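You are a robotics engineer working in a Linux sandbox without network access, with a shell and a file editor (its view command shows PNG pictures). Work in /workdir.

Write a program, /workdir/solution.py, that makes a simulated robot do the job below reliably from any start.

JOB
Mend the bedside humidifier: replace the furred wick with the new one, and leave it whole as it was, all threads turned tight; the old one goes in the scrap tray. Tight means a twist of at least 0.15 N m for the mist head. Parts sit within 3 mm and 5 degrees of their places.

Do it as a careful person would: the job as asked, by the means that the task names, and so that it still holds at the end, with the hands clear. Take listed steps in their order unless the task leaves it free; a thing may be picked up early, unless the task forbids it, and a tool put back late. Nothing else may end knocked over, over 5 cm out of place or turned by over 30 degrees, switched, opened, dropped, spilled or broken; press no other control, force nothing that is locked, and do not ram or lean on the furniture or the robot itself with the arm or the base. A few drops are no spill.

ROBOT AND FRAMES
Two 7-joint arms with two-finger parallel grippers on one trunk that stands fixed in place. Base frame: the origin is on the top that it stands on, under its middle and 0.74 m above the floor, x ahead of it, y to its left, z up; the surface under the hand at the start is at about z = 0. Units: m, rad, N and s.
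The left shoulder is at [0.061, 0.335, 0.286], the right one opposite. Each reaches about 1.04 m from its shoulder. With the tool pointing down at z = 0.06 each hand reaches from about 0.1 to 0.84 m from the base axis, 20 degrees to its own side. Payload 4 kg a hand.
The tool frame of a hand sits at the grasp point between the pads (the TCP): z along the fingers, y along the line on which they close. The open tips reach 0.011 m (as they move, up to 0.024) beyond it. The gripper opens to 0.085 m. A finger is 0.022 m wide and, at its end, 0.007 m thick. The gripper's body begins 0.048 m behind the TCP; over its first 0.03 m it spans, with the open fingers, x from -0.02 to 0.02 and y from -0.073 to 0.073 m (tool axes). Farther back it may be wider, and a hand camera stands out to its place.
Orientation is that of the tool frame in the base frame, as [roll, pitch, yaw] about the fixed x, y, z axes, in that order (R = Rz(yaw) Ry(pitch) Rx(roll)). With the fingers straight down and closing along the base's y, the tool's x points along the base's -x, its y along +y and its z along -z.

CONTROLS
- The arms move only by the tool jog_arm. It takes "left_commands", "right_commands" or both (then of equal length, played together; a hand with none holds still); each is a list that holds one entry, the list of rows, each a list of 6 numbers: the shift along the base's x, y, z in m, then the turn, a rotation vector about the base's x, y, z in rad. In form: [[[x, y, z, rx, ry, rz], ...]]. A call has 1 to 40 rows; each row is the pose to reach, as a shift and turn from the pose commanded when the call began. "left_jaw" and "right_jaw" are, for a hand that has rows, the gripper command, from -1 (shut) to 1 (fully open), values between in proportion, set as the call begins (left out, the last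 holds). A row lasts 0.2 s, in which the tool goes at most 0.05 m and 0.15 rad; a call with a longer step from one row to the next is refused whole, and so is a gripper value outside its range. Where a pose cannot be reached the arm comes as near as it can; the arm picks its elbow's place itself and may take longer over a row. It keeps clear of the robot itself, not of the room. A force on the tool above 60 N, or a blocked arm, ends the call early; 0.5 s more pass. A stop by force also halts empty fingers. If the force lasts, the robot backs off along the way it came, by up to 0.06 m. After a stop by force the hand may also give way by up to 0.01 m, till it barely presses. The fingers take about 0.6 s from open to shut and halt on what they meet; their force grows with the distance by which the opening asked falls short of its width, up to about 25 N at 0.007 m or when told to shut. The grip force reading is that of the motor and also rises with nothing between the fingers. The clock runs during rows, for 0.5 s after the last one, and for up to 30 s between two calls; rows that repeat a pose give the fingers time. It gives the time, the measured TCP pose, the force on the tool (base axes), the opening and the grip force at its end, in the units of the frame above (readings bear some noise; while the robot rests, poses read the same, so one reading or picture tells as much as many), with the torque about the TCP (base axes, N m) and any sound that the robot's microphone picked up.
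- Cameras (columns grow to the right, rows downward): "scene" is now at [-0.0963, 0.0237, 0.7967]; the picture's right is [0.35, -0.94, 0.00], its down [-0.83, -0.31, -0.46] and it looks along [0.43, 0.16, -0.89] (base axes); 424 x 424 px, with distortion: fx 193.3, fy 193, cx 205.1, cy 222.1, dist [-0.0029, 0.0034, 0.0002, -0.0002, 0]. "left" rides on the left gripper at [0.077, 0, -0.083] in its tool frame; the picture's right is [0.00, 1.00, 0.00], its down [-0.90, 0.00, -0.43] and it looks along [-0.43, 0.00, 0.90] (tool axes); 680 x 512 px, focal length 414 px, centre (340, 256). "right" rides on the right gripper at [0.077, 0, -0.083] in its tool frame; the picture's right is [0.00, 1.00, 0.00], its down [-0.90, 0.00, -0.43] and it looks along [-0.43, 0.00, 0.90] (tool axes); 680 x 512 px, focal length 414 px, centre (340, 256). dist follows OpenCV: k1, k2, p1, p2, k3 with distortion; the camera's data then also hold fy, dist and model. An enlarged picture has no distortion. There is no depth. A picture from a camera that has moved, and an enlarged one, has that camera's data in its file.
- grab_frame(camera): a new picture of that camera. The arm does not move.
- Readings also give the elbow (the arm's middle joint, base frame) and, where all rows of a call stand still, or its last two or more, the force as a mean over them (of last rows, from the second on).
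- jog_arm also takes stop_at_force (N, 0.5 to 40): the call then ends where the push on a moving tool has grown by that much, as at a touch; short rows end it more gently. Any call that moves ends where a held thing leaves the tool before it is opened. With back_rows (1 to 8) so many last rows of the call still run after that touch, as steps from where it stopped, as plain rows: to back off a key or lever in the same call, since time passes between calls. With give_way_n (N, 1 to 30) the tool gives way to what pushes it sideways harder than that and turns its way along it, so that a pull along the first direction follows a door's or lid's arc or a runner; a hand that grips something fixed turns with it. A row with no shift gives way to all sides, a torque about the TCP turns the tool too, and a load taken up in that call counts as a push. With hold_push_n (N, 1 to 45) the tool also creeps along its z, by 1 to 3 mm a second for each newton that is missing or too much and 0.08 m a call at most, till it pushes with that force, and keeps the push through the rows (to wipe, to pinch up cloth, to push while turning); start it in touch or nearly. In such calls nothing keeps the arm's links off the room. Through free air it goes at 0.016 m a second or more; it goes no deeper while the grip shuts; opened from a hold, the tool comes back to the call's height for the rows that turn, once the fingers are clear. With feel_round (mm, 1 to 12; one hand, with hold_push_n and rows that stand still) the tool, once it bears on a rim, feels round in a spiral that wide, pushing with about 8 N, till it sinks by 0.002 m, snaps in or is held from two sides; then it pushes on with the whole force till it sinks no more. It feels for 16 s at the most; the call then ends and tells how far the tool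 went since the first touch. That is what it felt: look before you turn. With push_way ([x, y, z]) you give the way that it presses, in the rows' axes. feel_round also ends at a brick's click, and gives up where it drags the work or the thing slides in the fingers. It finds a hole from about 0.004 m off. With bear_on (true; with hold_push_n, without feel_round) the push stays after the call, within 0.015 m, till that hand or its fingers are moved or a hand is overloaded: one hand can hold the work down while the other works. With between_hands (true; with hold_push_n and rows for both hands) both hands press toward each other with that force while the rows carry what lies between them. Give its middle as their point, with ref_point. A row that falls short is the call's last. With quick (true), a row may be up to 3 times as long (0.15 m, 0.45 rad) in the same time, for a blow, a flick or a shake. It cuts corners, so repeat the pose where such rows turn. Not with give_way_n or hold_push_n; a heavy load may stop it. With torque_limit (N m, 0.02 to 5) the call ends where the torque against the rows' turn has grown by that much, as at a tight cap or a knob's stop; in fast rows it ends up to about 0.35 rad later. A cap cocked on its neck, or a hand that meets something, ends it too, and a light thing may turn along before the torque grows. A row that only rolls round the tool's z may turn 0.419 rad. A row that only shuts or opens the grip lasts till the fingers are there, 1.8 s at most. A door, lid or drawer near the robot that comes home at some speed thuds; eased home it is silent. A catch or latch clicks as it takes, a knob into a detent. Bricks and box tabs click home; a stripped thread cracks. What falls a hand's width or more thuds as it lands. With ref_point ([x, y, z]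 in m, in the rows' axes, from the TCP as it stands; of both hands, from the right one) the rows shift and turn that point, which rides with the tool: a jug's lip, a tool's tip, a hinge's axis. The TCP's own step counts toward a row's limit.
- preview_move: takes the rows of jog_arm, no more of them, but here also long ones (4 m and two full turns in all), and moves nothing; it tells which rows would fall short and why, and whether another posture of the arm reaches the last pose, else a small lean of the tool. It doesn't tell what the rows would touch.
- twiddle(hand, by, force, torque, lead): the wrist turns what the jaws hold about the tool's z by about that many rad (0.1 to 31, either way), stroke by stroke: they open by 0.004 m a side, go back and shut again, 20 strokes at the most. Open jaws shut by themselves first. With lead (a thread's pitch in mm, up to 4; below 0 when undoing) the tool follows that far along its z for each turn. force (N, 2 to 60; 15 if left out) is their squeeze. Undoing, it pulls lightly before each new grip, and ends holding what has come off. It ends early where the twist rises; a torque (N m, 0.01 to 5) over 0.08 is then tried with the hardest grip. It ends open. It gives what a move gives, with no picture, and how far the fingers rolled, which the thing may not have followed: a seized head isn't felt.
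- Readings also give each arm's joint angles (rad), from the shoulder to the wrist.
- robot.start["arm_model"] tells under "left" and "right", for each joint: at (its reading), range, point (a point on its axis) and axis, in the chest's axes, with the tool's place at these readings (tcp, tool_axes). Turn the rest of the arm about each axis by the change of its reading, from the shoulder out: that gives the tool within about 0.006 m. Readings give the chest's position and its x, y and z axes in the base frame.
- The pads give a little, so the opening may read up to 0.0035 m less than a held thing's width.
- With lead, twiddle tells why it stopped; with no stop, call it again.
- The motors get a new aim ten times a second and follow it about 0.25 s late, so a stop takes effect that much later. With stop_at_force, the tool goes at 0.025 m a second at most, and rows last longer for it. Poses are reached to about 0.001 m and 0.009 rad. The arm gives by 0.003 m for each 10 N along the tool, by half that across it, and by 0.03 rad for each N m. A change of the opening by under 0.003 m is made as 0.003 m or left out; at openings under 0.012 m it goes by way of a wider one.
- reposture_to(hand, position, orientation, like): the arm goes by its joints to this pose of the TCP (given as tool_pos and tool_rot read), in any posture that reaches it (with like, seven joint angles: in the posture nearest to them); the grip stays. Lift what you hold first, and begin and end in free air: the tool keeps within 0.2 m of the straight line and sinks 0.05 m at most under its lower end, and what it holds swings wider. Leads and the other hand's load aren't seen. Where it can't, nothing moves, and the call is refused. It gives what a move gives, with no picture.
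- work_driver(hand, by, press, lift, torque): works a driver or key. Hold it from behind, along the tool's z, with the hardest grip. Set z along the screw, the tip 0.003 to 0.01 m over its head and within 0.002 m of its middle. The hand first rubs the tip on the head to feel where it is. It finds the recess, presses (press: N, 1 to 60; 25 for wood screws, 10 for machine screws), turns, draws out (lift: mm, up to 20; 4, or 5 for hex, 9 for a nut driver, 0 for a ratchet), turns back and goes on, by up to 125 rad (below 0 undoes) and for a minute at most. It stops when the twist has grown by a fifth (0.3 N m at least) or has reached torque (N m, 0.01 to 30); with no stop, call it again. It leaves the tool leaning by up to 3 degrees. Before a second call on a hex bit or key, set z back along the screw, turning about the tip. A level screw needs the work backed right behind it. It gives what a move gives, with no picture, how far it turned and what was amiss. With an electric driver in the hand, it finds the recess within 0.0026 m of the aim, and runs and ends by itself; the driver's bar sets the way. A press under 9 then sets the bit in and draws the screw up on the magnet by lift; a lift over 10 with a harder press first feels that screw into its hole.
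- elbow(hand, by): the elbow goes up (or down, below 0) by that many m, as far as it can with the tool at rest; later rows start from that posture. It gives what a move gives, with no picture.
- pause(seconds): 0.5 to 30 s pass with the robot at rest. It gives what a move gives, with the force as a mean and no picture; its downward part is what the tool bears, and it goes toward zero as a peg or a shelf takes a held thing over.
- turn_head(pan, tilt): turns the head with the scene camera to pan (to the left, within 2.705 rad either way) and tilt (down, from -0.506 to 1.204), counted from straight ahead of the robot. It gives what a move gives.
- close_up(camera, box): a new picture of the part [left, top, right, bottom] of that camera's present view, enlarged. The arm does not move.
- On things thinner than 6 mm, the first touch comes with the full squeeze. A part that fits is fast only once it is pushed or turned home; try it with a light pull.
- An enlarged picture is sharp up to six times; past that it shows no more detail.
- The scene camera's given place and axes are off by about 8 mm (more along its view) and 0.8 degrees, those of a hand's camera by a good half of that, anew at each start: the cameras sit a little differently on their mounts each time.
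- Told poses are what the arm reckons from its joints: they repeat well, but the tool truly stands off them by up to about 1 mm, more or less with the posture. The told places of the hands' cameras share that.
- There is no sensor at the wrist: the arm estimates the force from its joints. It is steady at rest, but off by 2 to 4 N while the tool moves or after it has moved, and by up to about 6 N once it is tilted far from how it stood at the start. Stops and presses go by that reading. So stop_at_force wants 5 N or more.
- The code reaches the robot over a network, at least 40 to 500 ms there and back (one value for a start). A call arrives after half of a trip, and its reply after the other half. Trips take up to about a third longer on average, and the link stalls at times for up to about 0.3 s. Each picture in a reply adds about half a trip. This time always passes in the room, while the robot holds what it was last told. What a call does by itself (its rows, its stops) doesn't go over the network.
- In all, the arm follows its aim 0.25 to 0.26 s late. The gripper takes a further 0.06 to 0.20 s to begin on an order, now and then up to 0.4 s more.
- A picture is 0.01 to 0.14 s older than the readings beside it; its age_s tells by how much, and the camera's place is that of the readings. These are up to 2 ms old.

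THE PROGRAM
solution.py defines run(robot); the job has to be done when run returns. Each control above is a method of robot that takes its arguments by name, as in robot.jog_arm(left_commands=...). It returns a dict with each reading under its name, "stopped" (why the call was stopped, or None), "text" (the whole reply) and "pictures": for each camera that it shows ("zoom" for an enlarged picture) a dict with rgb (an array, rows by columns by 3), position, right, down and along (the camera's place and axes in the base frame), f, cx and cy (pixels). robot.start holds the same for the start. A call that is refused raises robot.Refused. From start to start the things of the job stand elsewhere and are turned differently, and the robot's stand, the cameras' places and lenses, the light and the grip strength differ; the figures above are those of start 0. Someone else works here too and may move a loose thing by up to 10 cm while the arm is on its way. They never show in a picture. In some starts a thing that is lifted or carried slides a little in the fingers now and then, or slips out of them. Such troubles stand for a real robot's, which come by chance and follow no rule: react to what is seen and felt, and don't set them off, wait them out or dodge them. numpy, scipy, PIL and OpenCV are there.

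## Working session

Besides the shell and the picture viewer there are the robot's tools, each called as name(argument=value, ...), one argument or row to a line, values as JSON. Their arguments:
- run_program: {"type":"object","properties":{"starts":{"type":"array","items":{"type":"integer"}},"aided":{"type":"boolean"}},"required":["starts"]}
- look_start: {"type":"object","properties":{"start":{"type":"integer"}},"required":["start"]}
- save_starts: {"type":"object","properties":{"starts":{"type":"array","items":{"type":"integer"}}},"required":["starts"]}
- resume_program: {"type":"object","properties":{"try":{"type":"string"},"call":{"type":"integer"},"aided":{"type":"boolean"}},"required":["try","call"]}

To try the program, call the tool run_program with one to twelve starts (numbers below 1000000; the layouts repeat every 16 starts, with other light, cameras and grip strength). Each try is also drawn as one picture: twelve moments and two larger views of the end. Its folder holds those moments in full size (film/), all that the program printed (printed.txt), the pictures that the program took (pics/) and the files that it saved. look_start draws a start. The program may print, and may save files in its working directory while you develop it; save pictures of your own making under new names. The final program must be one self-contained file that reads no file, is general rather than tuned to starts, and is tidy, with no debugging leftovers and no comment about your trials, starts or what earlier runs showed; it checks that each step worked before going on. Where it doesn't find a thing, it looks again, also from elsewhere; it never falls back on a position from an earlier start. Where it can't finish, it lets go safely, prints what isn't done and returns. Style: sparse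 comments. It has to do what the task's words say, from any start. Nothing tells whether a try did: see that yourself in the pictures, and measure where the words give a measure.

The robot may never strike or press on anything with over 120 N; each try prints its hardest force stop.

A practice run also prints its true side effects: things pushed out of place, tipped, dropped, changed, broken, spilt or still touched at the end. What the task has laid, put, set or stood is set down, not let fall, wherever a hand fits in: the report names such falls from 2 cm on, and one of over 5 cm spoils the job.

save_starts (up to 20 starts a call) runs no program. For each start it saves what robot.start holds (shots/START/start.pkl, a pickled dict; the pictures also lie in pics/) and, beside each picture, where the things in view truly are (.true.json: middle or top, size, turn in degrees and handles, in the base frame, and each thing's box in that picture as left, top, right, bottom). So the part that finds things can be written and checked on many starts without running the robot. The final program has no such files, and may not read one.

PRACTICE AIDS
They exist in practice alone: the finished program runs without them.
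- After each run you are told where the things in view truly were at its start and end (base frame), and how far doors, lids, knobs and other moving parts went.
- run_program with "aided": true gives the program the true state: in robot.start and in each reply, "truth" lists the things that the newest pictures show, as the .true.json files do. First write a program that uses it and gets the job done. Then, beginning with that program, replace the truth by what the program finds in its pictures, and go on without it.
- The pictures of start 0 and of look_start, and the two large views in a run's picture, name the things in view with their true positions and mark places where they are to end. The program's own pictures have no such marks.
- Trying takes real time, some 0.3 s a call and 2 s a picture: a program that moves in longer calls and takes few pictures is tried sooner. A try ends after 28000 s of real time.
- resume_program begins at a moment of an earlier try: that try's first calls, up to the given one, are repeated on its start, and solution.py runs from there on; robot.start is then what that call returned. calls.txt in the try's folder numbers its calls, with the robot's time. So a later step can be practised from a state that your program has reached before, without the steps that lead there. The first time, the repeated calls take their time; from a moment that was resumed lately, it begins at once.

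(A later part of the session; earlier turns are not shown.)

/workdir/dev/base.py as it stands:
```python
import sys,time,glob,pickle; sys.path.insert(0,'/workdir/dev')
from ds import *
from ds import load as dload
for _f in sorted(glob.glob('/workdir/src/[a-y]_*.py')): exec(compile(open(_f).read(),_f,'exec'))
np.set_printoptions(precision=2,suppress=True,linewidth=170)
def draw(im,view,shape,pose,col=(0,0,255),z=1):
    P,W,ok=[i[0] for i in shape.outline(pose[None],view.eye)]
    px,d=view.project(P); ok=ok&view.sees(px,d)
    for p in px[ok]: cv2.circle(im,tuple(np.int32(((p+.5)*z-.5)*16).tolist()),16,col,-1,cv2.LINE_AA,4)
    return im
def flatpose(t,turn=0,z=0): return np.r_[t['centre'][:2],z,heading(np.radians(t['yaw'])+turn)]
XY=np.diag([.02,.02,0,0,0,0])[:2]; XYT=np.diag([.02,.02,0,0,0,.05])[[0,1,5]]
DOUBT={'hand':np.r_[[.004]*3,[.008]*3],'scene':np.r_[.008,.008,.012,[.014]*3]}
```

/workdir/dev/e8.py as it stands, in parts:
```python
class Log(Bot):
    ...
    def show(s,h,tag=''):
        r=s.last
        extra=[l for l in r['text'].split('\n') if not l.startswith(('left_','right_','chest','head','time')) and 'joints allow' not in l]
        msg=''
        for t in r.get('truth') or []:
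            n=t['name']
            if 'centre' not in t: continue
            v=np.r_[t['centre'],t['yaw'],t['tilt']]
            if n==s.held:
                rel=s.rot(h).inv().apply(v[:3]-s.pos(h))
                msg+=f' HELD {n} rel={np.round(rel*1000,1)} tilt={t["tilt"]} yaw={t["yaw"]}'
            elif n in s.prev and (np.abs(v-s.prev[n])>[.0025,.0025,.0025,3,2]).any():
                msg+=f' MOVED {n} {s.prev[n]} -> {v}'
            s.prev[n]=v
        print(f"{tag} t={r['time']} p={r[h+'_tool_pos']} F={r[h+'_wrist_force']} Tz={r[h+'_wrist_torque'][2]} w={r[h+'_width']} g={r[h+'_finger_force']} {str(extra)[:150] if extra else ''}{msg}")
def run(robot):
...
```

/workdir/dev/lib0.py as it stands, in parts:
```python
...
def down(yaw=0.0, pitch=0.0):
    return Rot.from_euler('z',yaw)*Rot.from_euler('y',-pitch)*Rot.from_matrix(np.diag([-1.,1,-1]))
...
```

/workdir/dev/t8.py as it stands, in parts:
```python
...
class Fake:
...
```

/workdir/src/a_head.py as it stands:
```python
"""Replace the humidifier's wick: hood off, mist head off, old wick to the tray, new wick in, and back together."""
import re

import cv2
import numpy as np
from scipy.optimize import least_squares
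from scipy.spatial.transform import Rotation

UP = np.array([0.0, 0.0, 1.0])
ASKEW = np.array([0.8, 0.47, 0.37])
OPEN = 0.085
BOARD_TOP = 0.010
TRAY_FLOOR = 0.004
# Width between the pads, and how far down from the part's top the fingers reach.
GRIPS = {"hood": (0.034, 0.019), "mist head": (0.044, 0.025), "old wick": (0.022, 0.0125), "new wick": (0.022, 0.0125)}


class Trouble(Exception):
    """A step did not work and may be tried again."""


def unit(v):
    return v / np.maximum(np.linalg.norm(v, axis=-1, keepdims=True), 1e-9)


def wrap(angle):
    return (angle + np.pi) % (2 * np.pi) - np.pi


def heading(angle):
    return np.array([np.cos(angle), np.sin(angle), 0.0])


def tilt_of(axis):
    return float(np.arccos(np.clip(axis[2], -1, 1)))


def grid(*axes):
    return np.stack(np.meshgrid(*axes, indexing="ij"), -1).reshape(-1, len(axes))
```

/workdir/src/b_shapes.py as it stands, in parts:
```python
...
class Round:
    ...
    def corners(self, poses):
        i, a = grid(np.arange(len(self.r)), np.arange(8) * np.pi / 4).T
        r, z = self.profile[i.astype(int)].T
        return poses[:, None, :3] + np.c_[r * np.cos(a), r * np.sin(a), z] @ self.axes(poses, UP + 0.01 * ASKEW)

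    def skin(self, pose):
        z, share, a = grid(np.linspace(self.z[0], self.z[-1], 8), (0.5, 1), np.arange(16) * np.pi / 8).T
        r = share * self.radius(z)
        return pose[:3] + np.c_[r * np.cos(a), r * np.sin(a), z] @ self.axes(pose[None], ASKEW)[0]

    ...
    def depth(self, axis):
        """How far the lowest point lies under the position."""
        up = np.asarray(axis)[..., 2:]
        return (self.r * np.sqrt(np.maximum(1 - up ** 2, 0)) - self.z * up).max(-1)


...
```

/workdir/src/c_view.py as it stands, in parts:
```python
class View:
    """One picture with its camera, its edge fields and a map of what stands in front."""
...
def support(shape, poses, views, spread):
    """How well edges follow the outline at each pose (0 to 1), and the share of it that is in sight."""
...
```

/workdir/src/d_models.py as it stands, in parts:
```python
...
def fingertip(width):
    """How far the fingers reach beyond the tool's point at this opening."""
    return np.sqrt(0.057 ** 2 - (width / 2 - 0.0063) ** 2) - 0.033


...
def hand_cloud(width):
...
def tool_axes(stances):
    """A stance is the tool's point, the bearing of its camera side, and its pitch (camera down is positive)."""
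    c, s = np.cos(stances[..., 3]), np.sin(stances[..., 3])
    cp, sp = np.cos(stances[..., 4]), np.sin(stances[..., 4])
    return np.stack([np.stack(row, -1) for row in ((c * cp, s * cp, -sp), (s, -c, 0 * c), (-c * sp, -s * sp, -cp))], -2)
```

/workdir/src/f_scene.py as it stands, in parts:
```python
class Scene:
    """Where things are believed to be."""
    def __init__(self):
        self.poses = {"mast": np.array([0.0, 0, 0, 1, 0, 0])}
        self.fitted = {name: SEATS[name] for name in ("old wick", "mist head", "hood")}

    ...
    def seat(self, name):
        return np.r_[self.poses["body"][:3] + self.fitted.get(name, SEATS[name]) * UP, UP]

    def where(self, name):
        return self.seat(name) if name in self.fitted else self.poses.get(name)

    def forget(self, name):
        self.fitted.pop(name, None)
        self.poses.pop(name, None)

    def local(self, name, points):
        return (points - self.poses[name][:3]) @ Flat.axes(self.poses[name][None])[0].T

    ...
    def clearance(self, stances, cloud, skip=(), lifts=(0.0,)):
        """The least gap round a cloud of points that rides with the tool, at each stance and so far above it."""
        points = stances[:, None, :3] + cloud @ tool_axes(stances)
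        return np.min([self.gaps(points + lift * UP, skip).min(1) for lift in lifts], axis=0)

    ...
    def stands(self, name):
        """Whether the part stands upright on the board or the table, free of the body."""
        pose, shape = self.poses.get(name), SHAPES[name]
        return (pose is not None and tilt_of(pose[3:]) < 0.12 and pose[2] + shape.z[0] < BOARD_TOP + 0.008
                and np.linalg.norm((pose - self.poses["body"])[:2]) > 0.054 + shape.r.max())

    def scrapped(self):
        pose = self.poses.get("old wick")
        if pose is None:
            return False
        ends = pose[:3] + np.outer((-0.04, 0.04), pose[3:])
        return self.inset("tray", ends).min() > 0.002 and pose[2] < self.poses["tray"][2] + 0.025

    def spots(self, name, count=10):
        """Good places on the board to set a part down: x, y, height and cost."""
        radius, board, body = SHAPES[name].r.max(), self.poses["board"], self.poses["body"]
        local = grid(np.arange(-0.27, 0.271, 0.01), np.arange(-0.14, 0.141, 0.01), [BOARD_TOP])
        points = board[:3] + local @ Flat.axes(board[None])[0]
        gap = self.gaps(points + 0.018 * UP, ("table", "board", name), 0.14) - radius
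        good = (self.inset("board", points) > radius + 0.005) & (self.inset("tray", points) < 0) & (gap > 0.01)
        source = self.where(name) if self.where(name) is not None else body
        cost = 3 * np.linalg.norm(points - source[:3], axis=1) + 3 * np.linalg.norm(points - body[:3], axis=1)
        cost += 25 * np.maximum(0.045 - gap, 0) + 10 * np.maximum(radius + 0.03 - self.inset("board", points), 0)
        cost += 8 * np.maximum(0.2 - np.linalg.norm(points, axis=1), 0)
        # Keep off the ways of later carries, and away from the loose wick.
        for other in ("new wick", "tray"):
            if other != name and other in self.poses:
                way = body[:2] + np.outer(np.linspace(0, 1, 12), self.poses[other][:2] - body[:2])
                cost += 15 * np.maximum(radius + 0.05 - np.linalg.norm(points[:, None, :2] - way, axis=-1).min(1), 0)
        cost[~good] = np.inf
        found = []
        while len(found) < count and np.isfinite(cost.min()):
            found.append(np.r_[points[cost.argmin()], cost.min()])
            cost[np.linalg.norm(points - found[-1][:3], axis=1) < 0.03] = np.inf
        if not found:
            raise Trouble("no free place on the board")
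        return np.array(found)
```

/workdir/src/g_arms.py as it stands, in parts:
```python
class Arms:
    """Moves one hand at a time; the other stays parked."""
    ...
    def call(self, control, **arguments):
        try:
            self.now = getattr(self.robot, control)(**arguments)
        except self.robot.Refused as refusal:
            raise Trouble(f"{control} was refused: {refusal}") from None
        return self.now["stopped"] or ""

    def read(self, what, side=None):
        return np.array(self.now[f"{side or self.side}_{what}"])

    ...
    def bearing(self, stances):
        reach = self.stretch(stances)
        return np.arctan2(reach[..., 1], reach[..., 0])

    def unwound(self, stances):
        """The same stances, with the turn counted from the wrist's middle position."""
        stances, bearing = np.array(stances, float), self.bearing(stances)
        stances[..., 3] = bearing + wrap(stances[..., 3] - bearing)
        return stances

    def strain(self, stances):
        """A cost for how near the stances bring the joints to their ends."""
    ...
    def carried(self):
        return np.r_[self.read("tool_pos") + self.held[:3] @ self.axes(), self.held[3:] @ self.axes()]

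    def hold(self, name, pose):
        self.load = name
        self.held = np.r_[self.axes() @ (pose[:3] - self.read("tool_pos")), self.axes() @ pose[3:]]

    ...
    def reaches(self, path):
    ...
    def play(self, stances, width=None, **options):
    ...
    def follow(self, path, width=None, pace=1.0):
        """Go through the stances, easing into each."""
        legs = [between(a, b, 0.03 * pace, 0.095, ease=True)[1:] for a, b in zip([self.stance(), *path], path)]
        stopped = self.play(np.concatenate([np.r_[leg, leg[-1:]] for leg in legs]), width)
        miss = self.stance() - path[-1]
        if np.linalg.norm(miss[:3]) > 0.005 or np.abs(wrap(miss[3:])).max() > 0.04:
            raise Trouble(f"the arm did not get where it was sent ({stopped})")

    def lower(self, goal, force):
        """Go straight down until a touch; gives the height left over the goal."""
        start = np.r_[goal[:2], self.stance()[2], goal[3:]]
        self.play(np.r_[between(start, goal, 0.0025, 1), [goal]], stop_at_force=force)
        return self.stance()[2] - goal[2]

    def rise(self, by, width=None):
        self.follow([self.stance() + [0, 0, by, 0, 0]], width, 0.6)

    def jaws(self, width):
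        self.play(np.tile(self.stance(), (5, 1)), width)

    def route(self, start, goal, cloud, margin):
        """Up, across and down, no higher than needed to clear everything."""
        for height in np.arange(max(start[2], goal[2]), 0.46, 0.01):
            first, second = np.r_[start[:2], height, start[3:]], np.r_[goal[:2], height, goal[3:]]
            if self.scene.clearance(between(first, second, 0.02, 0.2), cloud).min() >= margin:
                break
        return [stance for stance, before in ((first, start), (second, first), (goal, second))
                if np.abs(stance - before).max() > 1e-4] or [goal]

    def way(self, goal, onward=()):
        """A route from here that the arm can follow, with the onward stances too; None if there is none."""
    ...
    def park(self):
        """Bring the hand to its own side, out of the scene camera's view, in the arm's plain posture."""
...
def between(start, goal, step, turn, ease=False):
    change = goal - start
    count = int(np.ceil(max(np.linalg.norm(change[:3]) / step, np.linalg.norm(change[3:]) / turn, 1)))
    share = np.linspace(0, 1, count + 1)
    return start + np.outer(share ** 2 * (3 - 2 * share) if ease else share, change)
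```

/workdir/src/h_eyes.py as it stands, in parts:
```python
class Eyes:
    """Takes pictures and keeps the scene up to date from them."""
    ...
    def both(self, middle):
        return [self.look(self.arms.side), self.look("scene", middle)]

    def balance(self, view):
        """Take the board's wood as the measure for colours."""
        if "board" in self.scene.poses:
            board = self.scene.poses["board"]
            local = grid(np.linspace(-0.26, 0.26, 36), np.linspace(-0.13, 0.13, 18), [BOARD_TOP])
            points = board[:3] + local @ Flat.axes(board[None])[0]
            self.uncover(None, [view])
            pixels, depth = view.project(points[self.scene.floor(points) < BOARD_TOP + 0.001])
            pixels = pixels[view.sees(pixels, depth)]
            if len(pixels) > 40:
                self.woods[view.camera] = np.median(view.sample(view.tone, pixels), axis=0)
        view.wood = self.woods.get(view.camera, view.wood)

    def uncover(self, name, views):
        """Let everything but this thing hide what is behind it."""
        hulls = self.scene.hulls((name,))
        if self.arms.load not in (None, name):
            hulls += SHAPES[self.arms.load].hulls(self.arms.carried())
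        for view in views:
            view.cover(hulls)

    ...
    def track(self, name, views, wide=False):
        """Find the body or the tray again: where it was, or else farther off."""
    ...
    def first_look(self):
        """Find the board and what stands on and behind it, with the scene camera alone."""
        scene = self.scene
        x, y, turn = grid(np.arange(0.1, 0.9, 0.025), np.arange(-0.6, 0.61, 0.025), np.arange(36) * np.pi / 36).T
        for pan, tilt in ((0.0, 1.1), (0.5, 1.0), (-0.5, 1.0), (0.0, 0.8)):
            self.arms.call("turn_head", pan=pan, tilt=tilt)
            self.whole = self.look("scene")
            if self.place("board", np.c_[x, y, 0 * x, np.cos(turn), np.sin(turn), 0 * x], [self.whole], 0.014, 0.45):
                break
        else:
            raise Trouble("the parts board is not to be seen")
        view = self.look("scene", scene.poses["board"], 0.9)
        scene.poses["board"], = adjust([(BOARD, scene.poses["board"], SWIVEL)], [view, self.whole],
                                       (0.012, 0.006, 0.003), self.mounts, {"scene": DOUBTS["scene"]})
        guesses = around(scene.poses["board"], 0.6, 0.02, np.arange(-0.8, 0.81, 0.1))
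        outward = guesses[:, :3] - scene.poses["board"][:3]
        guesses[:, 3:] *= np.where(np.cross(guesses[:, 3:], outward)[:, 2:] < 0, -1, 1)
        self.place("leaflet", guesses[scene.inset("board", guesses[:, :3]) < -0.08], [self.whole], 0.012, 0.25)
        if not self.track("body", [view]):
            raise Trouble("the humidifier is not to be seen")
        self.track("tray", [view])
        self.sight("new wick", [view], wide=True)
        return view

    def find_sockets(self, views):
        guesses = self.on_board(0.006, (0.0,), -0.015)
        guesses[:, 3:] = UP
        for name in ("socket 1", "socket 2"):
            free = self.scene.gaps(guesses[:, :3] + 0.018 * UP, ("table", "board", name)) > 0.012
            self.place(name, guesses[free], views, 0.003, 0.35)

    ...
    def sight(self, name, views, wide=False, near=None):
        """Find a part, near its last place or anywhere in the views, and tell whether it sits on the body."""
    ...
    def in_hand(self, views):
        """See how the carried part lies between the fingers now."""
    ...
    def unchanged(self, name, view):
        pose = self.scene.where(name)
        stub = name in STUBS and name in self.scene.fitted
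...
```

```bash
cd /workdir && cat > src/i_plan.py <<'EOF'

class Planner:
    """Chooses where the hand stands to take a part and to set it down."""

    def __init__(self, scene, arms):
        self.scene, self.arms = scene, arms

    @staticmethod
    def crowding(scene, name, stances):
        width, lifts = GRIPS[name][0], (0.0, 0.02, 0.045, 0.075)
        wide, shut = hand_cloud(width + ROOM), hand_cloud(width)
        tips = wide[:, 2] > -0.012
        near = np.minimum(scene.clearance(stances, wide[tips], (), lifts), scene.clearance(stances, shut[shut[:, 2] > 0], (name,)))
        far = scene.clearance(stances, wide[~tips], (), lifts)
        return np.where((near > 0.001) & (far > 0.006), 40 * np.maximum(0.012 - near, 0) + 40 * np.maximum(0.025 - far, 0), np.inf)

    def cheapest(self, scene, name, stances, cost, count):
        """The best few stances with room for the hand, as (cost, stance)."""
        order = np.argsort(cost)[:min(np.isfinite(cost).sum(), 200)]
        found = []
        for i in range(0, len(order), 12):
            some = order[i:i + 12]
            if len(found) >= count and cost[some[0]] + 0.2 > found[count - 1][0]:
                break
            found += [pair for pair in zip(cost[some] + self.crowding(scene, name, stances[some]), stances[some]) if pair[0] < 99]
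            found.sort(key=lambda pair: pair[0])
        return found[:count]

    def holds(self, name, pose, plumb):
        """For each way that the part can lie between the fingers: its pose there, the stances, and their costs."""
        (width, depth), here = GRIPS[name], self.arms.stance()
        upright = abs(pose[5]) > 0.995
        turns = (here[3] if upright else np.arctan2(pose[4], pose[3])) + np.arange(24) * np.pi / 12
        ends = (-1,) if name == "mist head" and pose[5] < -0.5 else (1, -1) if name in STUBS and pose[5] < 0.5 else (1,)
        pitches = (0.0,) if plumb else np.arange(-8, 9) * 0.13
        options = grid(ends, pitches, (0, 0.015, 0.04) if name in STUBS else (0,), (0,) if upright else (0, 0.003, 0.006))
        for end, pitch, deeper, higher in options:
            for turn in [turns] if upright else [turns[:1], turns[12:13], turns[1:12], turns[13:]]:
                stances = np.c_[np.zeros((len(turn), 3)), turn, pitch + 0 * turn]
                axes = tool_axes(stances)
                axis = axes @ (end * pose[3:])
                along = SHAPES[name].z[-1] - depth - deeper + 0.011 * np.abs(axis[:, ::2]).sum(1, keepdims=True)
                offset = axes[:, 2] * (fingertip(width) - 0.011) - along * end * pose[3:] - higher * UP
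                stances[:, :3] = pose[:3] - offset
                stances = self.arms.unwound(stances)
                cost = self.arms.strain(stances) + 0.1 * np.abs(wrap(turn - here[3])) + 0.8 * pitch ** 2 + 40 * higher - 3 * deeper
                cost = np.where((np.abs(axis[:, 1]) < 0.12) & (axis[:, 2] < 0.2), cost + 3 * np.abs(axis[:, 1]), np.inf)
                if np.isfinite(cost.min()):
                    yield np.r_[axes[cost.argmin()] @ offset[cost.argmin()], axis[cost.argmin()]], stances, cost

    def targets(self, name, goal):
        """Where the part may end (x, y, floor, cost), and by how much its gripped end may lean there."""
        scene = self.scene
        if goal == "seat":
            return np.r_[scene.poses["body"][:2], BOARD_TOP + SEATS[name], 0][None], (0.0,)
        if goal == "tray":
            offsets = grid((-0.012, 0, 0.012), (-0.012, 0, 0.012), (TRAY_FLOOR,))
            return np.c_[scene.poses["tray"][:3] + offsets, np.zeros(9)], (-1.5, -1.3, 1.3, 1.5)
        return scene.spots(name), (-np.pi / 2, np.pi / 2) if goal == "over" else (0.0,)

    def settings(self, name, goal, held, start, targets):
        """Stances that bring the held part to its goal, and their costs."""
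        shape, (places, leans) = SHAPES[name], targets
        index, turn, lean = grid(np.arange(len(places)), start[3] + np.arange(24) * np.pi / 12, leans).T
        places = places[index.astype(int)]
        wanted = lean - np.arctan2(held[3], -held[5])
        stances = np.c_[places[:, :3], turn, np.clip(wanted, -1.05, 1.05)]
        axes = tool_axes(stances)
        axis = held[3:] @ axes
        stances[:, :3] += shape.z[-1] * (axis - UP) if goal == "seat" else shape.depth(axis)[:, None] * UP
        cost = places[:, 3] + 0.8 * stances[:, 4] ** 2 + (1.5 if name == "hood" else 0.15) * np.abs(wrap(turn - start[3]))
        if goal == "tray":
            inset = self.scene.inset("tray", shape.corners(np.c_[stances[:, :3], axis])).min(1)
            cost += np.where(inset > 0.008, 40 * np.maximum(0.02 - inset, 0), np.inf) + 2 * np.abs(np.cos(lean))
        stances[:, :3] -= held[:3] @ axes
        stances = self.arms.unwound(stances)
        cost += self.arms.strain(stances) + 2 * np.linalg.norm((stances - start)[:, :2], axis=1)
        short = np.abs(wanted - stances[:, 4])
        return stances, np.where(short < (0.35 if (name, goal) == ("hood", "aside") else 0.03), cost + 5 * short, np.inf)

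    def grasps(self, name, goal):
        """The best stances for taking a part so that it can go on to its goal, as (cost, stance, pose in the hand)."""
        pose, before, after = self.scene.where(name), self.scene.without(name), self.scene.without(name)
        before.poses[name] = pose
        targets = goal and self.targets(name, goal)
        ranked = []
        for held, stances, cost in self.holds(name, pose, goal is None or name == "mist head" and name in self.scene.fitted):
            onward = self.settings(name, goal, held, stances[cost.argmin()], targets)[1].min() if goal else 0
            ranked.append((cost.min() + onward, held, stances, cost))
        found = []
        for least, held, stances, cost in sorted(ranked, key=lambda hold: hold[0]):
            if least > 99 or len(found) > 5 and least + 0.5 > found[0][0]:
                break
            for first, stance in self.cheapest(before, name, stances, cost, 3):
                onward = self.cheapest(after, name, *self.settings(name, goal, held, stance, targets), 1) if goal else [(0,)]
                if not onward:
                    break
                found.append((first + onward[0][0], stance, held))
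            found.sort(key=lambda grasp: grasp[0])
        return found

    def placings(self, goal):
        name = self.arms.load
        options = self.settings(name, goal, self.arms.held, self.arms.stance(), self.targets(name, goal))
        return self.cheapest(self.scene, name, *options, 10)
EOF
cat > src/j_job.py <<'EOF'

class Job:
    def __init__(self, robot):
        self.scene = Scene()
        self.arms = Arms(robot, self.scene)
        self.eyes = Eyes(robot, self.scene, self.arms)
        self.planner = Planner(self.scene, self.arms)
        self.calibrated = set()
        self.tight = True

    def over(self, point, height, turn=0.0, pitch=0.0):
        stance = np.r_[point[:2], height, 0, pitch]
        stance[3] = self.arms.bearing(stance) + turn
        return stance

    def go(self, stance):
        path = np.isfinite(self.arms.strain(stance)) and self.arms.way(stance)
        if path:
            self.arms.follow(path, OPEN)
        return bool(path)

    def prepare(self):
        arms, eyes, scene = self.arms, self.eyes, self.scene
        for arms.side in ("left", "right"):
            arms.park()
        overhead = eyes.first_look()
        strains = {}
        for arms.side in ("left", "right"):
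            places = [scene.poses[name] for name in ("body", "body", "tray", "new wick") if name in scene.poses]
            strains[arms.side] = sum(min(arms.strain(self.over(place, 0.15)), 2) for place in places)
        arms.side = min(strains, key=strains.get)
        views = self.calibrate(overhead)
        eyes.track("tray", [overhead])
        eyes.review([overhead])
        eyes.find_sockets([overhead, views[0]])

    def calibrate(self, overhead=None):
        views = []
        for height, turn, pitch in ((0.34, 1.3, 0), (0.23, 1.3, 0), (0.23, -1.3, 0), (0.25, -0.6, 0.3), (0.23, 0, 0)):
            if self.go(self.over(self.scene.poses["body"], height, turn, pitch)):
                views.append(self.eyes.look(self.arms.side))
        if len(views) < 3 or not self.eyes.calibrate(views, overhead):
            raise Trouble("the hand camera could not be set up")
        self.calibrated.add(self.arms.side)
        return views

    def choose_hand(self, name, goal):
        arms, costs = self.arms, {}
        own = arms.side
        for arms.side in (own, "right" if own == "left" else "left"):
            grasps = self.planner.grasps(name, goal)
            costs[arms.side] = grasps[0][0] + 2.5 * (arms.side != own) if grasps else np.inf
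            if costs[own] < 5:
                break
        arms.side, best = own, min(costs, key=costs.get)
        if best != own:
            arms.park()
            arms.side = best
        if best not in self.calibrated:
            self.calibrate()

    def approach(self, options, hover, look):
        """Hover over the best reachable option and look, until the choice stays where the hand is."""
        for looked in range(5):
            for _, stance, *rest in options()[:12]:
                above = np.r_[stance[:2], hover(stance), stance[3:]]
                shift = np.abs(above - self.arms.stance())
                if looked and (shift < [0.006, 0.006, 0.012, 0.08, 0.08]).all() and self.arms.reaches([stance]):
                    return stance, *rest
                path = self.arms.way(above, [stance])
                if path:
                    break
            else:
                raise Trouble("there is no way to get there")
            self.arms.follow(path, None if self.arms.load else OPEN)
            look()
        raise Trouble("things do not stay where they are")

    def grip(self, name, goal):
        """Shut the fingers on a part; gives its pose in the hand."""
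        arms, eyes, scene = self.arms, self.eyes, self.scene
        width, fitted = GRIPS[name][0], name in scene.fitted

        def look():
            last = scene.where(name)
            views = eyes.both(last)
            if not (eyes.sight(name, views) or eyes.sight(name, views, wide=True, near=last)):
                raise Trouble(f"the {name} is not where it was")
            if (name in scene.fitted) != fitted or abs(scene.where(name)[5] - last[5]) > 0.3:
                raise Trouble(f"the {name} lies otherwise than it seemed")
            eyes.review([eyes.overhead()], skip=name)

        self.choose_hand(name, goal)
        stance, held = self.approach(lambda: self.planner.grasps(name, goal), lambda stance: max(stance[2] + 0.05, 0.135), look)
        arms.jaws(width + ROOM)
        if arms.lower(stance, 9) > 0.003:
            raise Trouble(f"something is in the way to the {name}")
        arms.jaws(0)
        if abs(arms.read("width") - width + 0.001) > 0.004:
            raise Trouble(f"the fingers missed the {name}")
        return held

    def put(self, goal):
        arms, eyes, scene = self.arms, self.eyes, self.scene
        name, shape = arms.load, SHAPES[arms.load]

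        def hover(stance):
            top = BOARD_TOP + scene.shape("body").z[-1] + 0.015 if goal == "seat" else 0.11
            return top - (shape.skin(arms.held) @ tool_axes(stance))[:, 2].min()

        def look():
            views = eyes.both(arms.carried() - [0, 0, 0.04, 0, 0, 0])
            eyes.in_hand(views)
            if goal in ("seat", "tray"):
                eyes.track("body" if goal == "seat" else goal, views)
            eyes.review([eyes.overhead()], skip="body" if goal == "seat" else goal)

        # The head first comes to rest on top of its thread; the wick slides the last bit by itself.
        slack = {"hood": 0.003, "mist head": 0.0095}.get(name, 0.012) if goal == "seat" else 0.006
        for _ in range(4):
            stance, = self.approach(lambda: self.planner.placings(goal), hover, look)
            if arms.lower(stance - [0, 0, 0.005, 0, 0], 7) < 0.005 + slack:
                break
            arms.rise(hover(stance) - arms.stance()[2])
        else:
            raise Trouble(f"the {name} does not go down")
        scene.poses[name] = arms.release()
        arms.rise(max(0.05, 0.135 - arms.stance()[2]))
        if not eyes.sight(name, eyes.both(scene.poses[name])):
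            scene.forget(name)
            raise Trouble(f"the {name} did not stay where it was put")

    def carry(self, name, goal):
        held = self.grip(name, goal)
        if name == "mist head" and name in self.scene.fitted:
            self.unscrew()
        self.scene.forget(name)
        self.arms.load, self.arms.held = name, held * [1, 0, 1, 1, 0, 1]
        self.put(goal)

    def unscrew(self):
        """Break the head loose while pressing, so that the body stays put, then twirl it off."""
        arms, self.tight = self.arms, False
        arms.twist(0.0, 8)
        arms.twist(0.5, 8)
        for _ in range(4):
            if "still held" in arms.call("twiddle", hand=arms.side, by=-25, lead=-THREAD, force=20):
                return
        raise Trouble("the mist head does not come off")

    def tighten(self):
        arms, eyes, scene = self.arms, self.eyes, self.scene
        self.grip("mist head", None)
        for _ in range(4):
            if "rose to the torque" in arms.call("twiddle", hand=arms.side, by=26, lead=THREAD, force=20, torque=0.22):
                break
        else:
            raise Trouble("the mist head does not get tight")
        arms.jaws(0)
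        arms.twist(0.0, 4)
        arms.twist(-0.26, 4)
        arms.jaws(GRIPS["mist head"][0] + ROOM)
        arms.rise(0.05)
        if not eyes.sight("mist head", eyes.both(scene.seat("mist head"))):
            raise Trouble("the mist head is not where it was")
        if scene.fitted.get("mist head", 1) > SEATS["mist head"] + 0.003:
            self.carry("mist head", "aside")
            raise Trouble("the mist head jammed on its thread")
        self.tight = True

    def next_step(self):
        """The part to see to and where it is to go; None when all is done."""
        scene = self.scene
        if "new wick" not in scene.fitted:
            for name in ("hood", "mist head"):
                if not scene.stands(name):
                    return name, "aside"
        if not scene.scrapped():
            return "old wick", "tray"
        for name in ("new wick", "mist head", "hood"):
            if name not in scene.fitted:
                return name, "seat" if scene.stands(name) else "aside"
            if name == "mist head" and not self.tight:
                return name, None
        return None

    def find(self, name):
        """Look for a lost thing from above, then all over the table with the hand's camera."""
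        arms, eyes, scene = self.arms, self.eyes, self.scene

        def spot(view):
            return eyes.track(name, [view], True) if name == "tray" else eyes.sight(name, [view], wide=True)

        arms.park()
        if spot(eyes.overhead()) or spot(eyes.look("scene")):
            return
        for x, y in grid((0.25, 0.45, 0.62), (-0.35, -0.12, 0.12, 0.35)):
            if self.go(self.over(np.array([x, y]), 0.3)) and spot(eyes.look(arms.side)):
                return
        raise Trouble(f"the {name} is nowhere to be seen")

    def survey(self):
        """Get out of the view and check on everything."""
        self.arms.park()
        view, scene = self.eyes.overhead(), self.scene
        top = max(scene.fitted, key=SEATS.get, default=None)
        self.eyes.track("body", [view]) or self.eyes.track("body", [view], wide=True)
        if top and not self.eyes.unchanged(top, view):
            self.eyes.sight(top, [view], wide=True)
        self.eyes.review([view], drop=True)

    def back_off(self):
        """Set down what is held, and get the fingers clear."""
        arms = self.arms
        if arms.load:
            try:
                return self.put("aside")
            except Trouble as trouble:
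                print(f"{trouble}; setting down on the spot")
        if arms.load:
            arms.lower(arms.stance() * [1, 1, 0, 1, 1], 7)
            arms.release()
        elif arms.read("finger_force") > 5 and arms.read("width") > 0.01:
            arms.jaws(arms.read("width") + ROOM)
        if arms.stance()[2] < 0.2:
            arms.rise(0.21 - arms.stance()[2])

    def advance(self):
        """Do the next thing; True once nothing is left."""
        scene = self.scene
        if not self.calibrated:
            self.prepare()
        if self.next_step() is None:
            self.survey()
            return self.next_step() is None
        name, goal = self.next_step()
        lost = [thing for thing in (name, goal) if thing in (*SHAPES, "tray") and scene.where(thing) is None]
        if lost:
            self.find(lost[0])
        elif goal is None:
            self.tighten()
        else:
            self.carry(name, "over" if name == "mist head" and scene.where(name)[5] < -0.5 else goal)
        return False


def run(robot):
    job, troubles = Job(robot), 0
    for _ in range(60):
        try:
            if troubles % 1:
                troubles += 0.5
                job.back_off()
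                if job.calibrated:
                    job.survey()
            if troubles >= 12:
                break
            if job.advance():
                print("The wick is replaced, the mist head is tight and the hood is back on.")
                return
        except Trouble as trouble:
            print(f"{trouble}; looking again")
            troubles += 0.5
    print("Not done:", job.next_step())
EOF
python - <<'EOF'
p='/workdir/src/a_head.py'; s=open(p).read()
s=s.replace("import re\n\n","").replace("OPEN = 0.085\n","OPEN = 0.085\nROOM = 0.018\nTHREAD = 2.0\n")
open(p,'w').write(s)
p='/workdir/src/f_scene.py'; s=open(p).read()
s=s.replace('''    def local(self''','''    def without(self, name):
        scene = Scene()
        scene.poses, scene.fitted = dict(self.poses), dict(self.fitted)
        scene.forget(name)
        return scene

    def local(self''')
s=s.replace('''        source = self.where(name) if self.where(name) is not None else body
        cost = 3 * np.linalg.norm(points - source[:3], axis=1) + 3 * np.linalg.norm(points - body[:3], axis=1)
''','''        cost = 3 * np.linalg.norm(points - body[:3], axis=1)
''')
open(p,'w').write(s)
p='/workdir/src/g_arms.py'; s=open(p).read()
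old=s[s.index('    def lower('):s.index('    def rise(')]
new='''    def lower(self, goal, force):
        """Go straight down until something holds the hand up; gives the height left over the goal."""
        for _ in range(4):
            start = np.r_[goal[:2], self.stance()[2], goal[3:]]
            close = np.r_[goal[:2], min(goal[2] + 0.015, start[2]), goal[3:]]
            rows = np.r_[[start], between(start, close, 0.005, 1), between(close, goal, 0.0025, 1)[1:], [goal]]
            if not self.play(rows, stop_at_force=force) or not goal[2] + 0.008 < self.stance()[2] < start[2] - 0.003:
                break
        return self.stance()[2] - goal[2]

    def twist(self, angle, push):
        """Turn about the upright while pressing down."""
        rows = [[0, 0, 0, 0, 0, angle * share] for share in (*np.linspace(0.1, 1, 10), 1)]
        return self.call("jog_arm", hold_push_n=push, **{f"{self.side}_commands": [rows]})

    def release(self):
        """Let go of the load; gives its pose."""
        pose, width, self.load = self.carried(), GRIPS[self.load][0], None
        self.jaws(width + ROOM)
        return pose

'''
s=s.replace(old,new)
open(p,'w').write(s)
p='/workdir/src/h_eyes.py'; s=open(p).read()
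s=s.replace('''    def balance(self''','''    def overhead(self):
        return self.look("scene", self.scene.poses["board"], 0.9)

    def balance(self''')
s=s.replace('view = self.look("scene", scene.poses["board"], 0.9)','view = self.overhead()')
s+='''
    def review(self, views, skip=None, drop=False):
        """Look for whatever no longer shows where it was; with drop, forget what is not found."""
        scene = self.scene
        for name in ("body", "tray", *SHAPES):
            if name == skip or name not in scene.poses or name == "body" and skip in scene.fitted:
                continue
            self.uncover(name, views)
            merit, share = support(scene.shape(name), scene.poses[name][None], views, 0.0015)
            if share[0] > 0.5 and merit[0] < 0.4:
                found = self.sight(name, views, True, scene.poses[name]) if name in SHAPES else self.track(name, views)
                if drop and not found and name != "body":
                    scene.forget(name)
'''
open(p,'w').write(s)
EOF
grep -h -E "mist head|humidifier body|^tw|Tz|T=" runs/009_start12/printed.txt | cut -c1-200 | head -60
```

```text
 wall=4 t=178.9 right p=[0.3902, -0.0697, 0.1751] r=[3.141, -0.002, -3.136] F=[1.0, 0.5, -0.5] T=[-0.15, 0.0, 0.08] w=0.0424 g=22.0 []
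 wall=6 t=180.6 right p=[0.3896, -0.0694, 0.0546] r=[-3.14, -0.001, -3.133] F=[2.9, -3.0, -0.6] T=[0.32, 0.25, 0.11] w=0.0424 g=21.3 []
 wall=10 t=182.8 right p=[0.3899, -0.0699, 0.0431] r=[-3.14, -0.002, -3.133] F=[1.7, -0.6, 1.1] T=[0.08, 0.1, 0.2] w=0.0424 g=21.7 ["stopped in row 8 (right hand): the force on the tool changed by as 
 wall=13 t=184.8 right p=[0.3899, -0.0699, 0.0431] r=[-3.14, -0.002, 3.14] F=[1.5, 0.1, 0.3] T=[-0.02, 0.02, 0.17] w=0.06 g=0.0 []
 wall=14 t=186.4 right p=[0.3895, -0.07, 0.1733] r=[3.141, 0.0, -3.141] F=[0.8, 0.0, -1.0] T=[-0.03, 0.09, -0.1] w=0.06 g=0.0 []
 wall=15 t=188.1 right p=[0.2771, 0.0141, 0.1702] r=[-3.138, 0.002, 3.14] F=[2.6, -2.0, 0.3] T=[0.26, 0.26, -0.03] w=0.06 g=0.0 []
   truth humidifier body [0.277, 0.014, 0.056] [0.112, 0.112, 0.092] -133.0 0 [0.01, 0.102]
   truth mist head [0.389, -0.07, 0.027] [0.044, 0.044, 0.034] -135.0 0 [0.01, 0.044]
 wall=17 t=189.9 right p=[0.277, 0.0131, 0.1263] r=[3.136, -0.004, -3.135] F=[1.3, -0.5, 0.8] T=[0.05, -0.17, 0.11] w=0.06 g=0.2 []
 wall=20 t=191.9 right p=[0.2771, 0.0131, 0.1266] r=[3.136, -0.002, -3.135] F=[1.5, -0.8, 1.3] T=[0.09, -0.13, 0.1] w=0.022 g=21.9 []
 wall=23 t=193.7 right p=[0.2773, 0.0132, 0.1309] r=[3.136, -0.002, -3.135] F=[1.1, -0.9, -1.5] T=[0.11, -0.17, 0.04] w=0.022 g=21.8 []
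 wall=25 t=195.1 right p=[0.277, 0.0133, 0.1352] r=[3.136, -0.002, -3.135] F=[0.9, -0.6, -1.2] T=[0.03, -0.13, 0.04] w=0.022 g=21.6 []
 wall=27 t=196.5 right p=[0.2775, 0.0129, 0.1388] r=[3.136, -0.002, -3.135] F=[0.9, -0.2, -1.4] T=[0.04, -0.11, 0.06] w=0.022 g=21.6 []
 wall=29 t=198.8 right p=[0.2775, 0.0133, 0.2142] r=[3.136, -0.002, -3.135] F=[1.4, -1.3, -0.6] T=[0.11, 0.08, 0.02] w=0.022 g=22.0 []
   truth humidifier body [0.277, 0.014, 0.056] [0.112, 0.112, 0.092] -133.0 0 [0.01, 0.102]
 wall=33 t=200.8 right p=[0.277, 0.0143, 0.2048] r=[-3.138, -0.002, 3.14] F=[2.6, -0.9, 1.1] T=[0.09, 0.3, 0.0] w=0.022 g=22.1 []
 wall=37 t=205.4 right p=[0.2775, 0.0142, 0.1846] r=[-3.138, -0.004, 3.14] F=[1.4, -1.1, 1.3] T=[0.09, 0.26, 0.04] w=0.022 g=21.7 []
   truth humidifier body [0.277, 0.014, 0.056] [0.112, 0.112, 0.092] -133.0 0 [0.01, 0.102]
 wall=40 t=207.4 right p=[0.2775, 0.0138, 0.2104] r=[-3.138, -0.004, 3.14] F=[0.9, -1.6, -2.5] T=[0.11, 0.02, -0.01] w=0.022 g=22.2 []
 wall=41 t=208.8 right p=[0.2765, 0.0154, 0.2048] r=[3.14, 0.002, 3.14] F=[1.4, -1.3, -0.4] T=[0.12, 0.07, 0.01] w=0.022 g=21.7 []
 wall=47 t=213.4 right p=[0.2772, 0.0143, 0.1849] r=[-3.142, 0.002, 3.14] F=[0.8, -0.5, 1.7] T=[-0.15, -0.08, 0.07] w=0.022 g=22.2 []
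   truth humidifier body [0.277, 0.014, 0.056] [0.112, 0.112, 0.092] -133.0 0 [0.01, 0.102]
 wall=50 t=215.4 right p=[0.2769, 0.0149, 0.2099] r=[3.14, 0.002, 3.14] F=[1.3, -0.7, -1.4] T=[0.06, 0.06, -0.1] w=0.022 g=21.3 []
 wall=51 t=216.7 right p=[0.2771, 0.0161, 0.2049] r=[3.14, 0.002, 3.14] F=[1.8, -1.7, 0.5] T=[0.27, 0.1, -0.07] w=0.022 g=21.0 []
 wall=57 t=221.3 right p=[0.2775, 0.0155, 0.1855] r=[-3.136, 0.002, 3.14] F=[1.7, -4.3, 2.6] T=[-0.08, 0.24, 0.06] w=0.022 g=21.4 []
   truth humidifier body [0.277, 0.014, 0.056] [0.112, 0.112, 0.092] -133.0 0 [0.01, 0.102]
 wall=61 t=223.1 right p=[0.2772, 0.0162, 0.2094] r=[3.14, 0.002, 3.14] F=[1.3, -2.0, -0.3] T=[0.23, 0.25, 0.04] w=0.022 g=22.1 []
 wall=62 t=224.3 right p=[0.2772, 0.0167, 0.2048] r=[3.14, 0.002, 3.14] F=[0.8, -2.4, 0.1] T=[0.24, 0.08, 0.01] w=0.022 g=21.2 []
 wall=69 t=229.0 right p=[0.2775, 0.0159, 0.1848] r=[-3.14, 0.002, 3.14] F=[1.0, -3.7, 0.4] T=[0.06, 0.18, 0.04] w=0.022 g=21.9 []
   truth humidifier body [0.277, 0.014, 0.056] [0.112, 0.112, 0.092] -133.0 0 [0.01, 0.102]
 wall=72 t=230.9 right p=[0.2769, 0.0162, 0.2102] r=[3.14, 0.002, 3.14] F=[-0.8, -2.2, -2.3] T=[0.25, -0.05, 0.1] w=0.022 g=22.2 []
```

```bash
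cd /workdir && cat > dev/harness.py <<'EOF'

# ---- development harness ----
import pickle, time, traceback
np.set_printoptions(precision=1, suppress=True, linewidth=200)
_LOG = open('log.txt', 'w'); _T = {}; _SNAP = []; _PICS = []; _ST = {'t': 0, 'cpu': 0}
_N = {'board': 'humidifier parts board', 'body': 'humidifier body', 'tray': 'scrap tray', 'new wick': 'new wick',
      'old wick': 'furred wick', 'hood': 'humidifier hood', 'mist head': 'mist head'}
def _log(*a): print(f"{_ST['t']:6.1f}", *a, file=_LOG, flush=True)
class _Robot:
    def __init__(s, r): s.r = r; s.start = r.start; s.Refused = r.Refused; s.note(r.start); s.n = 0
    def note(s, r):
        for t in r.get('truth') or []:
            if 'centre' not in t: continue
            o = _T.get(t['name'])
            if o is not None and t['name'] != _N.get(_ST.get('busy')):
                d = np.r_[1000 * (np.array(t['centre']) - o['centre']), wrap(np.radians(t['yaw'] - o['yaw'])) * 57.3, t['tilt'] - o['tilt']]
                if (np.abs(d) > [2.5, 2.5, 2.5, 3, 3]).any(): _log('  MOVED', t['name'], d)
            _T[t['name']] = t
    def __getattr__(s, name):
        def call(**k):
            s.n += 1
            try: r = getattr(s.r, name)(**k)
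            except s.Refused as e: _log('  REFUSED', name, e); raise
            _ST['t'] = r.get('time', _ST['t']); s.note(r)
            if name == 'preview_move':
                if 'fall short' in r['text']: _log('  preview', r['text'][:160].replace('\n', ' '))
            elif name not in ('grab_frame', 'close_up'):
                h = k.get('hand') or ('left' if 'left_commands' in k else 'right')
                extra = {a: np.round(b, 2).tolist() for a, b in k.items() if 'commands' not in a and a not in ('hand', 'like', 'position', 'orientation')}
                _log(f'  #{s.n} {name[:4]} {h[0]}', len(k.get(h + '_commands', [[]])[0]), str(extra).replace("'", ''), 1000 * np.array(r[h + '_tool_pos']), 'F', np.array(r[h + '_wrist_force']), 'Tz', r[h + '_wrist_torque'][2],
                     'w', r[h + '_width'], 'g', r[h + '_finger_force'], (r['stopped'] or '')[:70], r.get('fingers rolled', ''), r.get('sound', ''))
            return r
        return call
def _err(name, pose):
    t = _T.get(_N.get(name))
    if pose is None or t is None: return f'{None if pose is None else 1000 * pose[:3]}'
    d = 1000 * (pose[:3] - t['centre'])
    return f"err {d[:2]}" if name in ('body', 'tray') else f"err {d} tilt {np.degrees(tilt_of(pose[3:])):.0f}/{t['tilt']}"
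_vi = View.__init__
def _vinit(s, camera, picture, mount):
    _vi(s, camera, picture, mount); s.id = len(_PICS)
    _PICS.append((camera, dict(picture, rgb=cv2.imencode('.png', np.asarray(picture['rgb']))[1])))
View.__init__ = _vinit
_se = search; _M = []
def search(*a, **k):
    r = _se(*a, **k); _M.append(round(r[1], 2)); return r
def _wrap_eyes(method):
    f = getattr(Eyes, method)
    def g(s, *a, **k):
        name, views = (s.arms.load, a[0]) if method == 'in_hand' else a[:2]
        _SNAP.append(dict(method=method, name=name, args=a[2:], kw=k, poses=dict(s.scene.poses), fitted=dict(s.scene.fitted), load=s.arms.load, held=s.arms.held, side=s.arms.side,
                          now={a: b for a, b in s.arms.now.items() if a.startswith(('left_', 'right_'))}, mounts=dict(s.mounts), truth=dict(_T), t=_ST['t'],
                          views=[(v.id, v.wood, np.float32(np.concatenate(v.robot)), [len(h) for h in v.robot]) for v in views]))
        n = len(_SNAP) - 1; m = len(_M); t = time.process_time(); r = f(s, *a, **k)
        _log(f' [{n}]', method, name, a[2:3], list(k), r, _M[m:], _err(name, s.arms.carried() if method == 'in_hand' else s.scene.where(name)), 'fitted' if name in s.scene.fitted else '', f'{time.process_time() - t:.1f}s')
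        return r
    setattr(Eyes, method, g)
for _m in ('sight', 'track', 'in_hand'): _wrap_eyes(_m)
def _wrap_job(method):
    f = getattr(Job, method)
    def g(s, *a, **k):
        _log(method.upper(), *[x for x in a if isinstance(x, str)], s.arms.side)
        if method in ('carry', 'tighten'): _ST['busy'] = a[0] if a else 'mist head'
        try: return f(s, *a, **k)
        except Trouble as e: _log('TROUBLE', method, e); raise
        finally:
            if method in ('carry', 'tighten'): _ST['busy'] = None
            if method == 'tighten' and _T: _log('TWIST', _T['mist head']['centre'], _T['humidifier body']['yaw'] - _T['mist head']['yaw'], _T['humidifier body']['yaw'])
    setattr(Job, method, g)
for _m in ('prepare', 'calibrate', 'carry', 'put', 'unscrew', 'tighten', 'find', 'survey', 'back_off'): _wrap_job(_m)
_gr = Planner.grasps
def _grasps(s, name, goal):
    t = time.process_time(); r = _gr(s, name, goal)
    _log(' grasps', name, goal, s.arms.side, len(r), f'{r[0][0]:.2f} az/pitch {np.degrees(r[0][1][3:])} held {1000 * r[0][2][:3]}' if r else '', f'{time.process_time() - t:.1f}s'); return r
Planner.grasps = _grasps
_pl = Planner.placings
def _placings(s, goal):
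    t = time.process_time(); r = _pl(s, goal)
    _log(' placings', len(r), f'{r[0][0]:.2f} {1000 * r[0][1][:3]} az/pitch {np.degrees(r[0][1][3:])}' if r else '', f'{time.process_time() - t:.1f}s'); return r
Planner.placings = _placings
_run = run
def run(robot):
    try: _run(_Robot(robot))
    except Exception: _log(traceback.format_exc()); print(traceback.format_exc()[-600:])
    finally: pickle.dump((_SNAP, _PICS, {k: v for k, v in robot.start.items() if k in ('arm_model', 'chest position')}), open('snap.pkl', 'wb'))
EOF
cat > build.sh <<'EOF'
#!/bin/sh
cd /workdir
python - "$1" <<'PY'
import glob,sys
text="\n\n\n".join(open(f).read().strip("\n") for f in sorted(glob.glob('src/[a-y]_*.py')))+"\n"
if sys.argv[1]=='dev': text+=open('dev/harness.py').read()
open('solution.py','w').write(text)
PY
python -m py_compile solution.py && wc -l solution.py
EOF
chmod +x build.sh; ./build.sh dev
cat > dev/t12.py <<'EOF'
exec(open('dev/t8.py').read().split('ims=[]')[0])
for n in ([int(a) for a in sys.argv[1:]] or S):
    LOG=[]; r=Fake(n); sc=Scene(); arms=Arms(r,sc); ey=Eyes(r,sc,arms); T=r.D[-1]['truth']
    ov=ey.first_look(); ey.find_sockets([ov]); pl=Planner(sc,arms); print('start',n)
    arms.now=dict(arms.now,**r.D[5]['read']); arms.side=r.D[5]['hand']
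    for name,goal in (('hood','aside'),('mist head','aside'),('old wick','tray'),('new wick','seat' if sc.stands('new wick') else 'aside'),('mist head','seat'),('mist head',None),('hood','seat')):
        t=time.time(); g=pl.grasps(name,goal)
        if not g: print('  ',name,goal,'NONE',time.time()-t); break
        c,st,held=g[0]; line=f'   {name:10}{goal} {arms.side} {c:.2f} {np.round(st[:3]*1000)} {np.round(np.degrees(st[3:]))} held {np.round(held[:3]*1000)} {time.time()-t:.1f}s'
        if goal:
            sc.forget(name); o=pl.cheapest(sc,name,*pl.settings(name,goal,held,st,pl.targets(name,goal)),3)[0][1]; ax=tool_axes(o)
            line+=f' -> {np.round(o[:3]*1000)} {np.round(np.degrees(o[3:]))}'
            if goal=='seat': sc.fitted[name]=SEATS[name]
            else: sc.poses[name]=np.r_[o[:3]+held[:3]@ax,held[3:]@ax]
        print(line)
EOF
python dev/t12.py 0 2 14 15
```

```text
1513 solution.py
start 0
   hood      aside left 2.15 [347. 159. 165.] [-16.   7.] held [ 4.  0. 46.] 0.3s -> [458. 235.  97.] [-16.   7.]
   mist head aside left 1.84 [345. 159. 119.] [-31.   0.] held [ 0.  0. 14.] 0.2s -> [370.  42.  41.] [-46.   0.]
   old wick  tray left 2.79 [340. 156. 131.] [ 29. -30.] held [-22.  -0.  51.] 3.0s -> [432. 423.  57.] [59. 45.]
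   new wick  seat left 1.24 [114.  73. 108.] [-46.   7.] held [ 5.  0. 54.] 0.8s -> [346. 158. 130.] [-46.   7.]
   mist head seat left 1.24 [371.  41.  42.] [-31.   7.] held [ 1. -0. 15.] 0.8s -> [346. 158. 120.] [-31.   7.]
   mist head None left 0.86 [345. 159. 119.] [-16.   0.] held [ 0.  0. 14.] 0.1s
   hood      seat left 0.59 [459. 236.  97.] [-1.  7.] held [ 4.  0. 46.] 0.3s -> [347. 159. 165.] [-1.  7.]
start 2
   hood      aside left 2.12 [390. -76. 165.] [-35.   7.] held [ 4. -0. 46.] 0.3s -> [459.  63.  97.] [-35.   7.]
   mist head aside left 1.62 [389. -75. 119.] [-35.   0.] held [ 0.  0. 14.] 0.2s -> [ 459. -176.   41.] [-35.   0.]
   old wick  tray left 2.59 [385. -67. 129.] [-65. -45.] held [-32.  -0.  45.] 7.4s -> [321.  56.  59.] [-110.   30.]
   new wick  aside left 3.35 [ 104. -246.   26.] [ -2. -45.] held [28.  0. 49.] 3.1s -> [268. -83. 106.] [-107.   45.]
   mist head seat left 1.24 [ 458. -175.   42.] [-50.  -7.] held [-1.  0. 15.] 0.5s -> [388. -74. 120.] [-50.  -7.]
   mist head None left 0.86 [389. -75. 119.] [-35.   0.] held [ 0.  0. 14.] 0.1s
   hood      seat left 0.63 [457.  65.  97.] [-35.  -7.] held [-4.  0. 46.] 0.3s -> [388. -74. 165.] [-35.  -7.]
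start 14
   hood      aside left 1.82 [549. 106. 165.] [-24.  -7.] held [-4. -0. 46.] 0.2s -> [662.  21.  97.] [-24.  -7.]
   mist head aside left 1.74 [550. 105. 119.] [6. 0.] held [ 0.  0. 14.] 0.1s -> [635. 201.  41.] [21.  0.]
   old wick  tray left 2.50 [556. 113. 128.] [51. 52.] held [35. -0. 40.] 2.9s -> [729. 134.  60.] [  6. -22.]
   new wick  seat left 0.92 [415.  98. 106.] [-24.   0.] held [ 0.  0. 53.] 0.8s -> [550. 105. 128.] [-24.   0.]
   mist head seat left 1.24 [636. 200.  42.] [-9.  7.] held [ 1. -0. 15.] 0.5s -> [551. 105. 120.] [-9.  7.]
   mist head None left 0.86 [550. 105. 119.] [-9.  0.] held [ 0.  0. 14.] 0.0s
   hood      seat left 0.63 [662.  21.  97.] [-24.  -7.] held [-4. -0. 46.] 0.2s -> [549. 106. 165.] [-24.  -7.]
start 15
   hood      aside left 1.19 [326. 314. 165.] [-1.  7.] held [ 4.  0. 46.] 0.3s -> [411. 182.  97.] [-1.  7.]
   mist head aside left 1.99 [324. 314. 119.] [-1.  0.] held [ 0.  0. 14.] 0.1s -> [496. 279.  41.] [-1.  0.]
   old wick  tray left 2.87 [322. 306. 130.] [ 74. -37.] held [-27.  -0.  49.] 3.9s -> [475. 462.  58.] [59. 37.]
   new wick  seat left 1.29 [251.  62. 108.] [-16.   7.] held [ 5.  0. 54.] 0.8s -> [326. 313. 130.] [-16.   7.]
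   mist head seat left 1.35 [497. 279.  42.] [-1.  7.] held [ 1.  0. 15.] 0.5s -> [325. 314. 120.] [-1.  7.]
   mist head None left 0.98 [324. 314. 119.] [14.  0.] held [ 0.  0. 14.] 0.1s
   hood      seat left 0.66 [411. 182.  97.] [-1.  7.] held [ 4.  0. 46.] 0.2s -> [326. 314. 165.] [-1.  7.]
```

```bash
cd /workdir && sed -i 's/0.8 \* pitch \*\* 2 + 40 \* higher - 3 \* deeper/0.8 * pitch ** 2 + 0.4 * (pitch != 0) + 40 * higher - 3 * deeper/' src/i_plan.py && ./build.sh dev
```

```text
1513 solution.py
```

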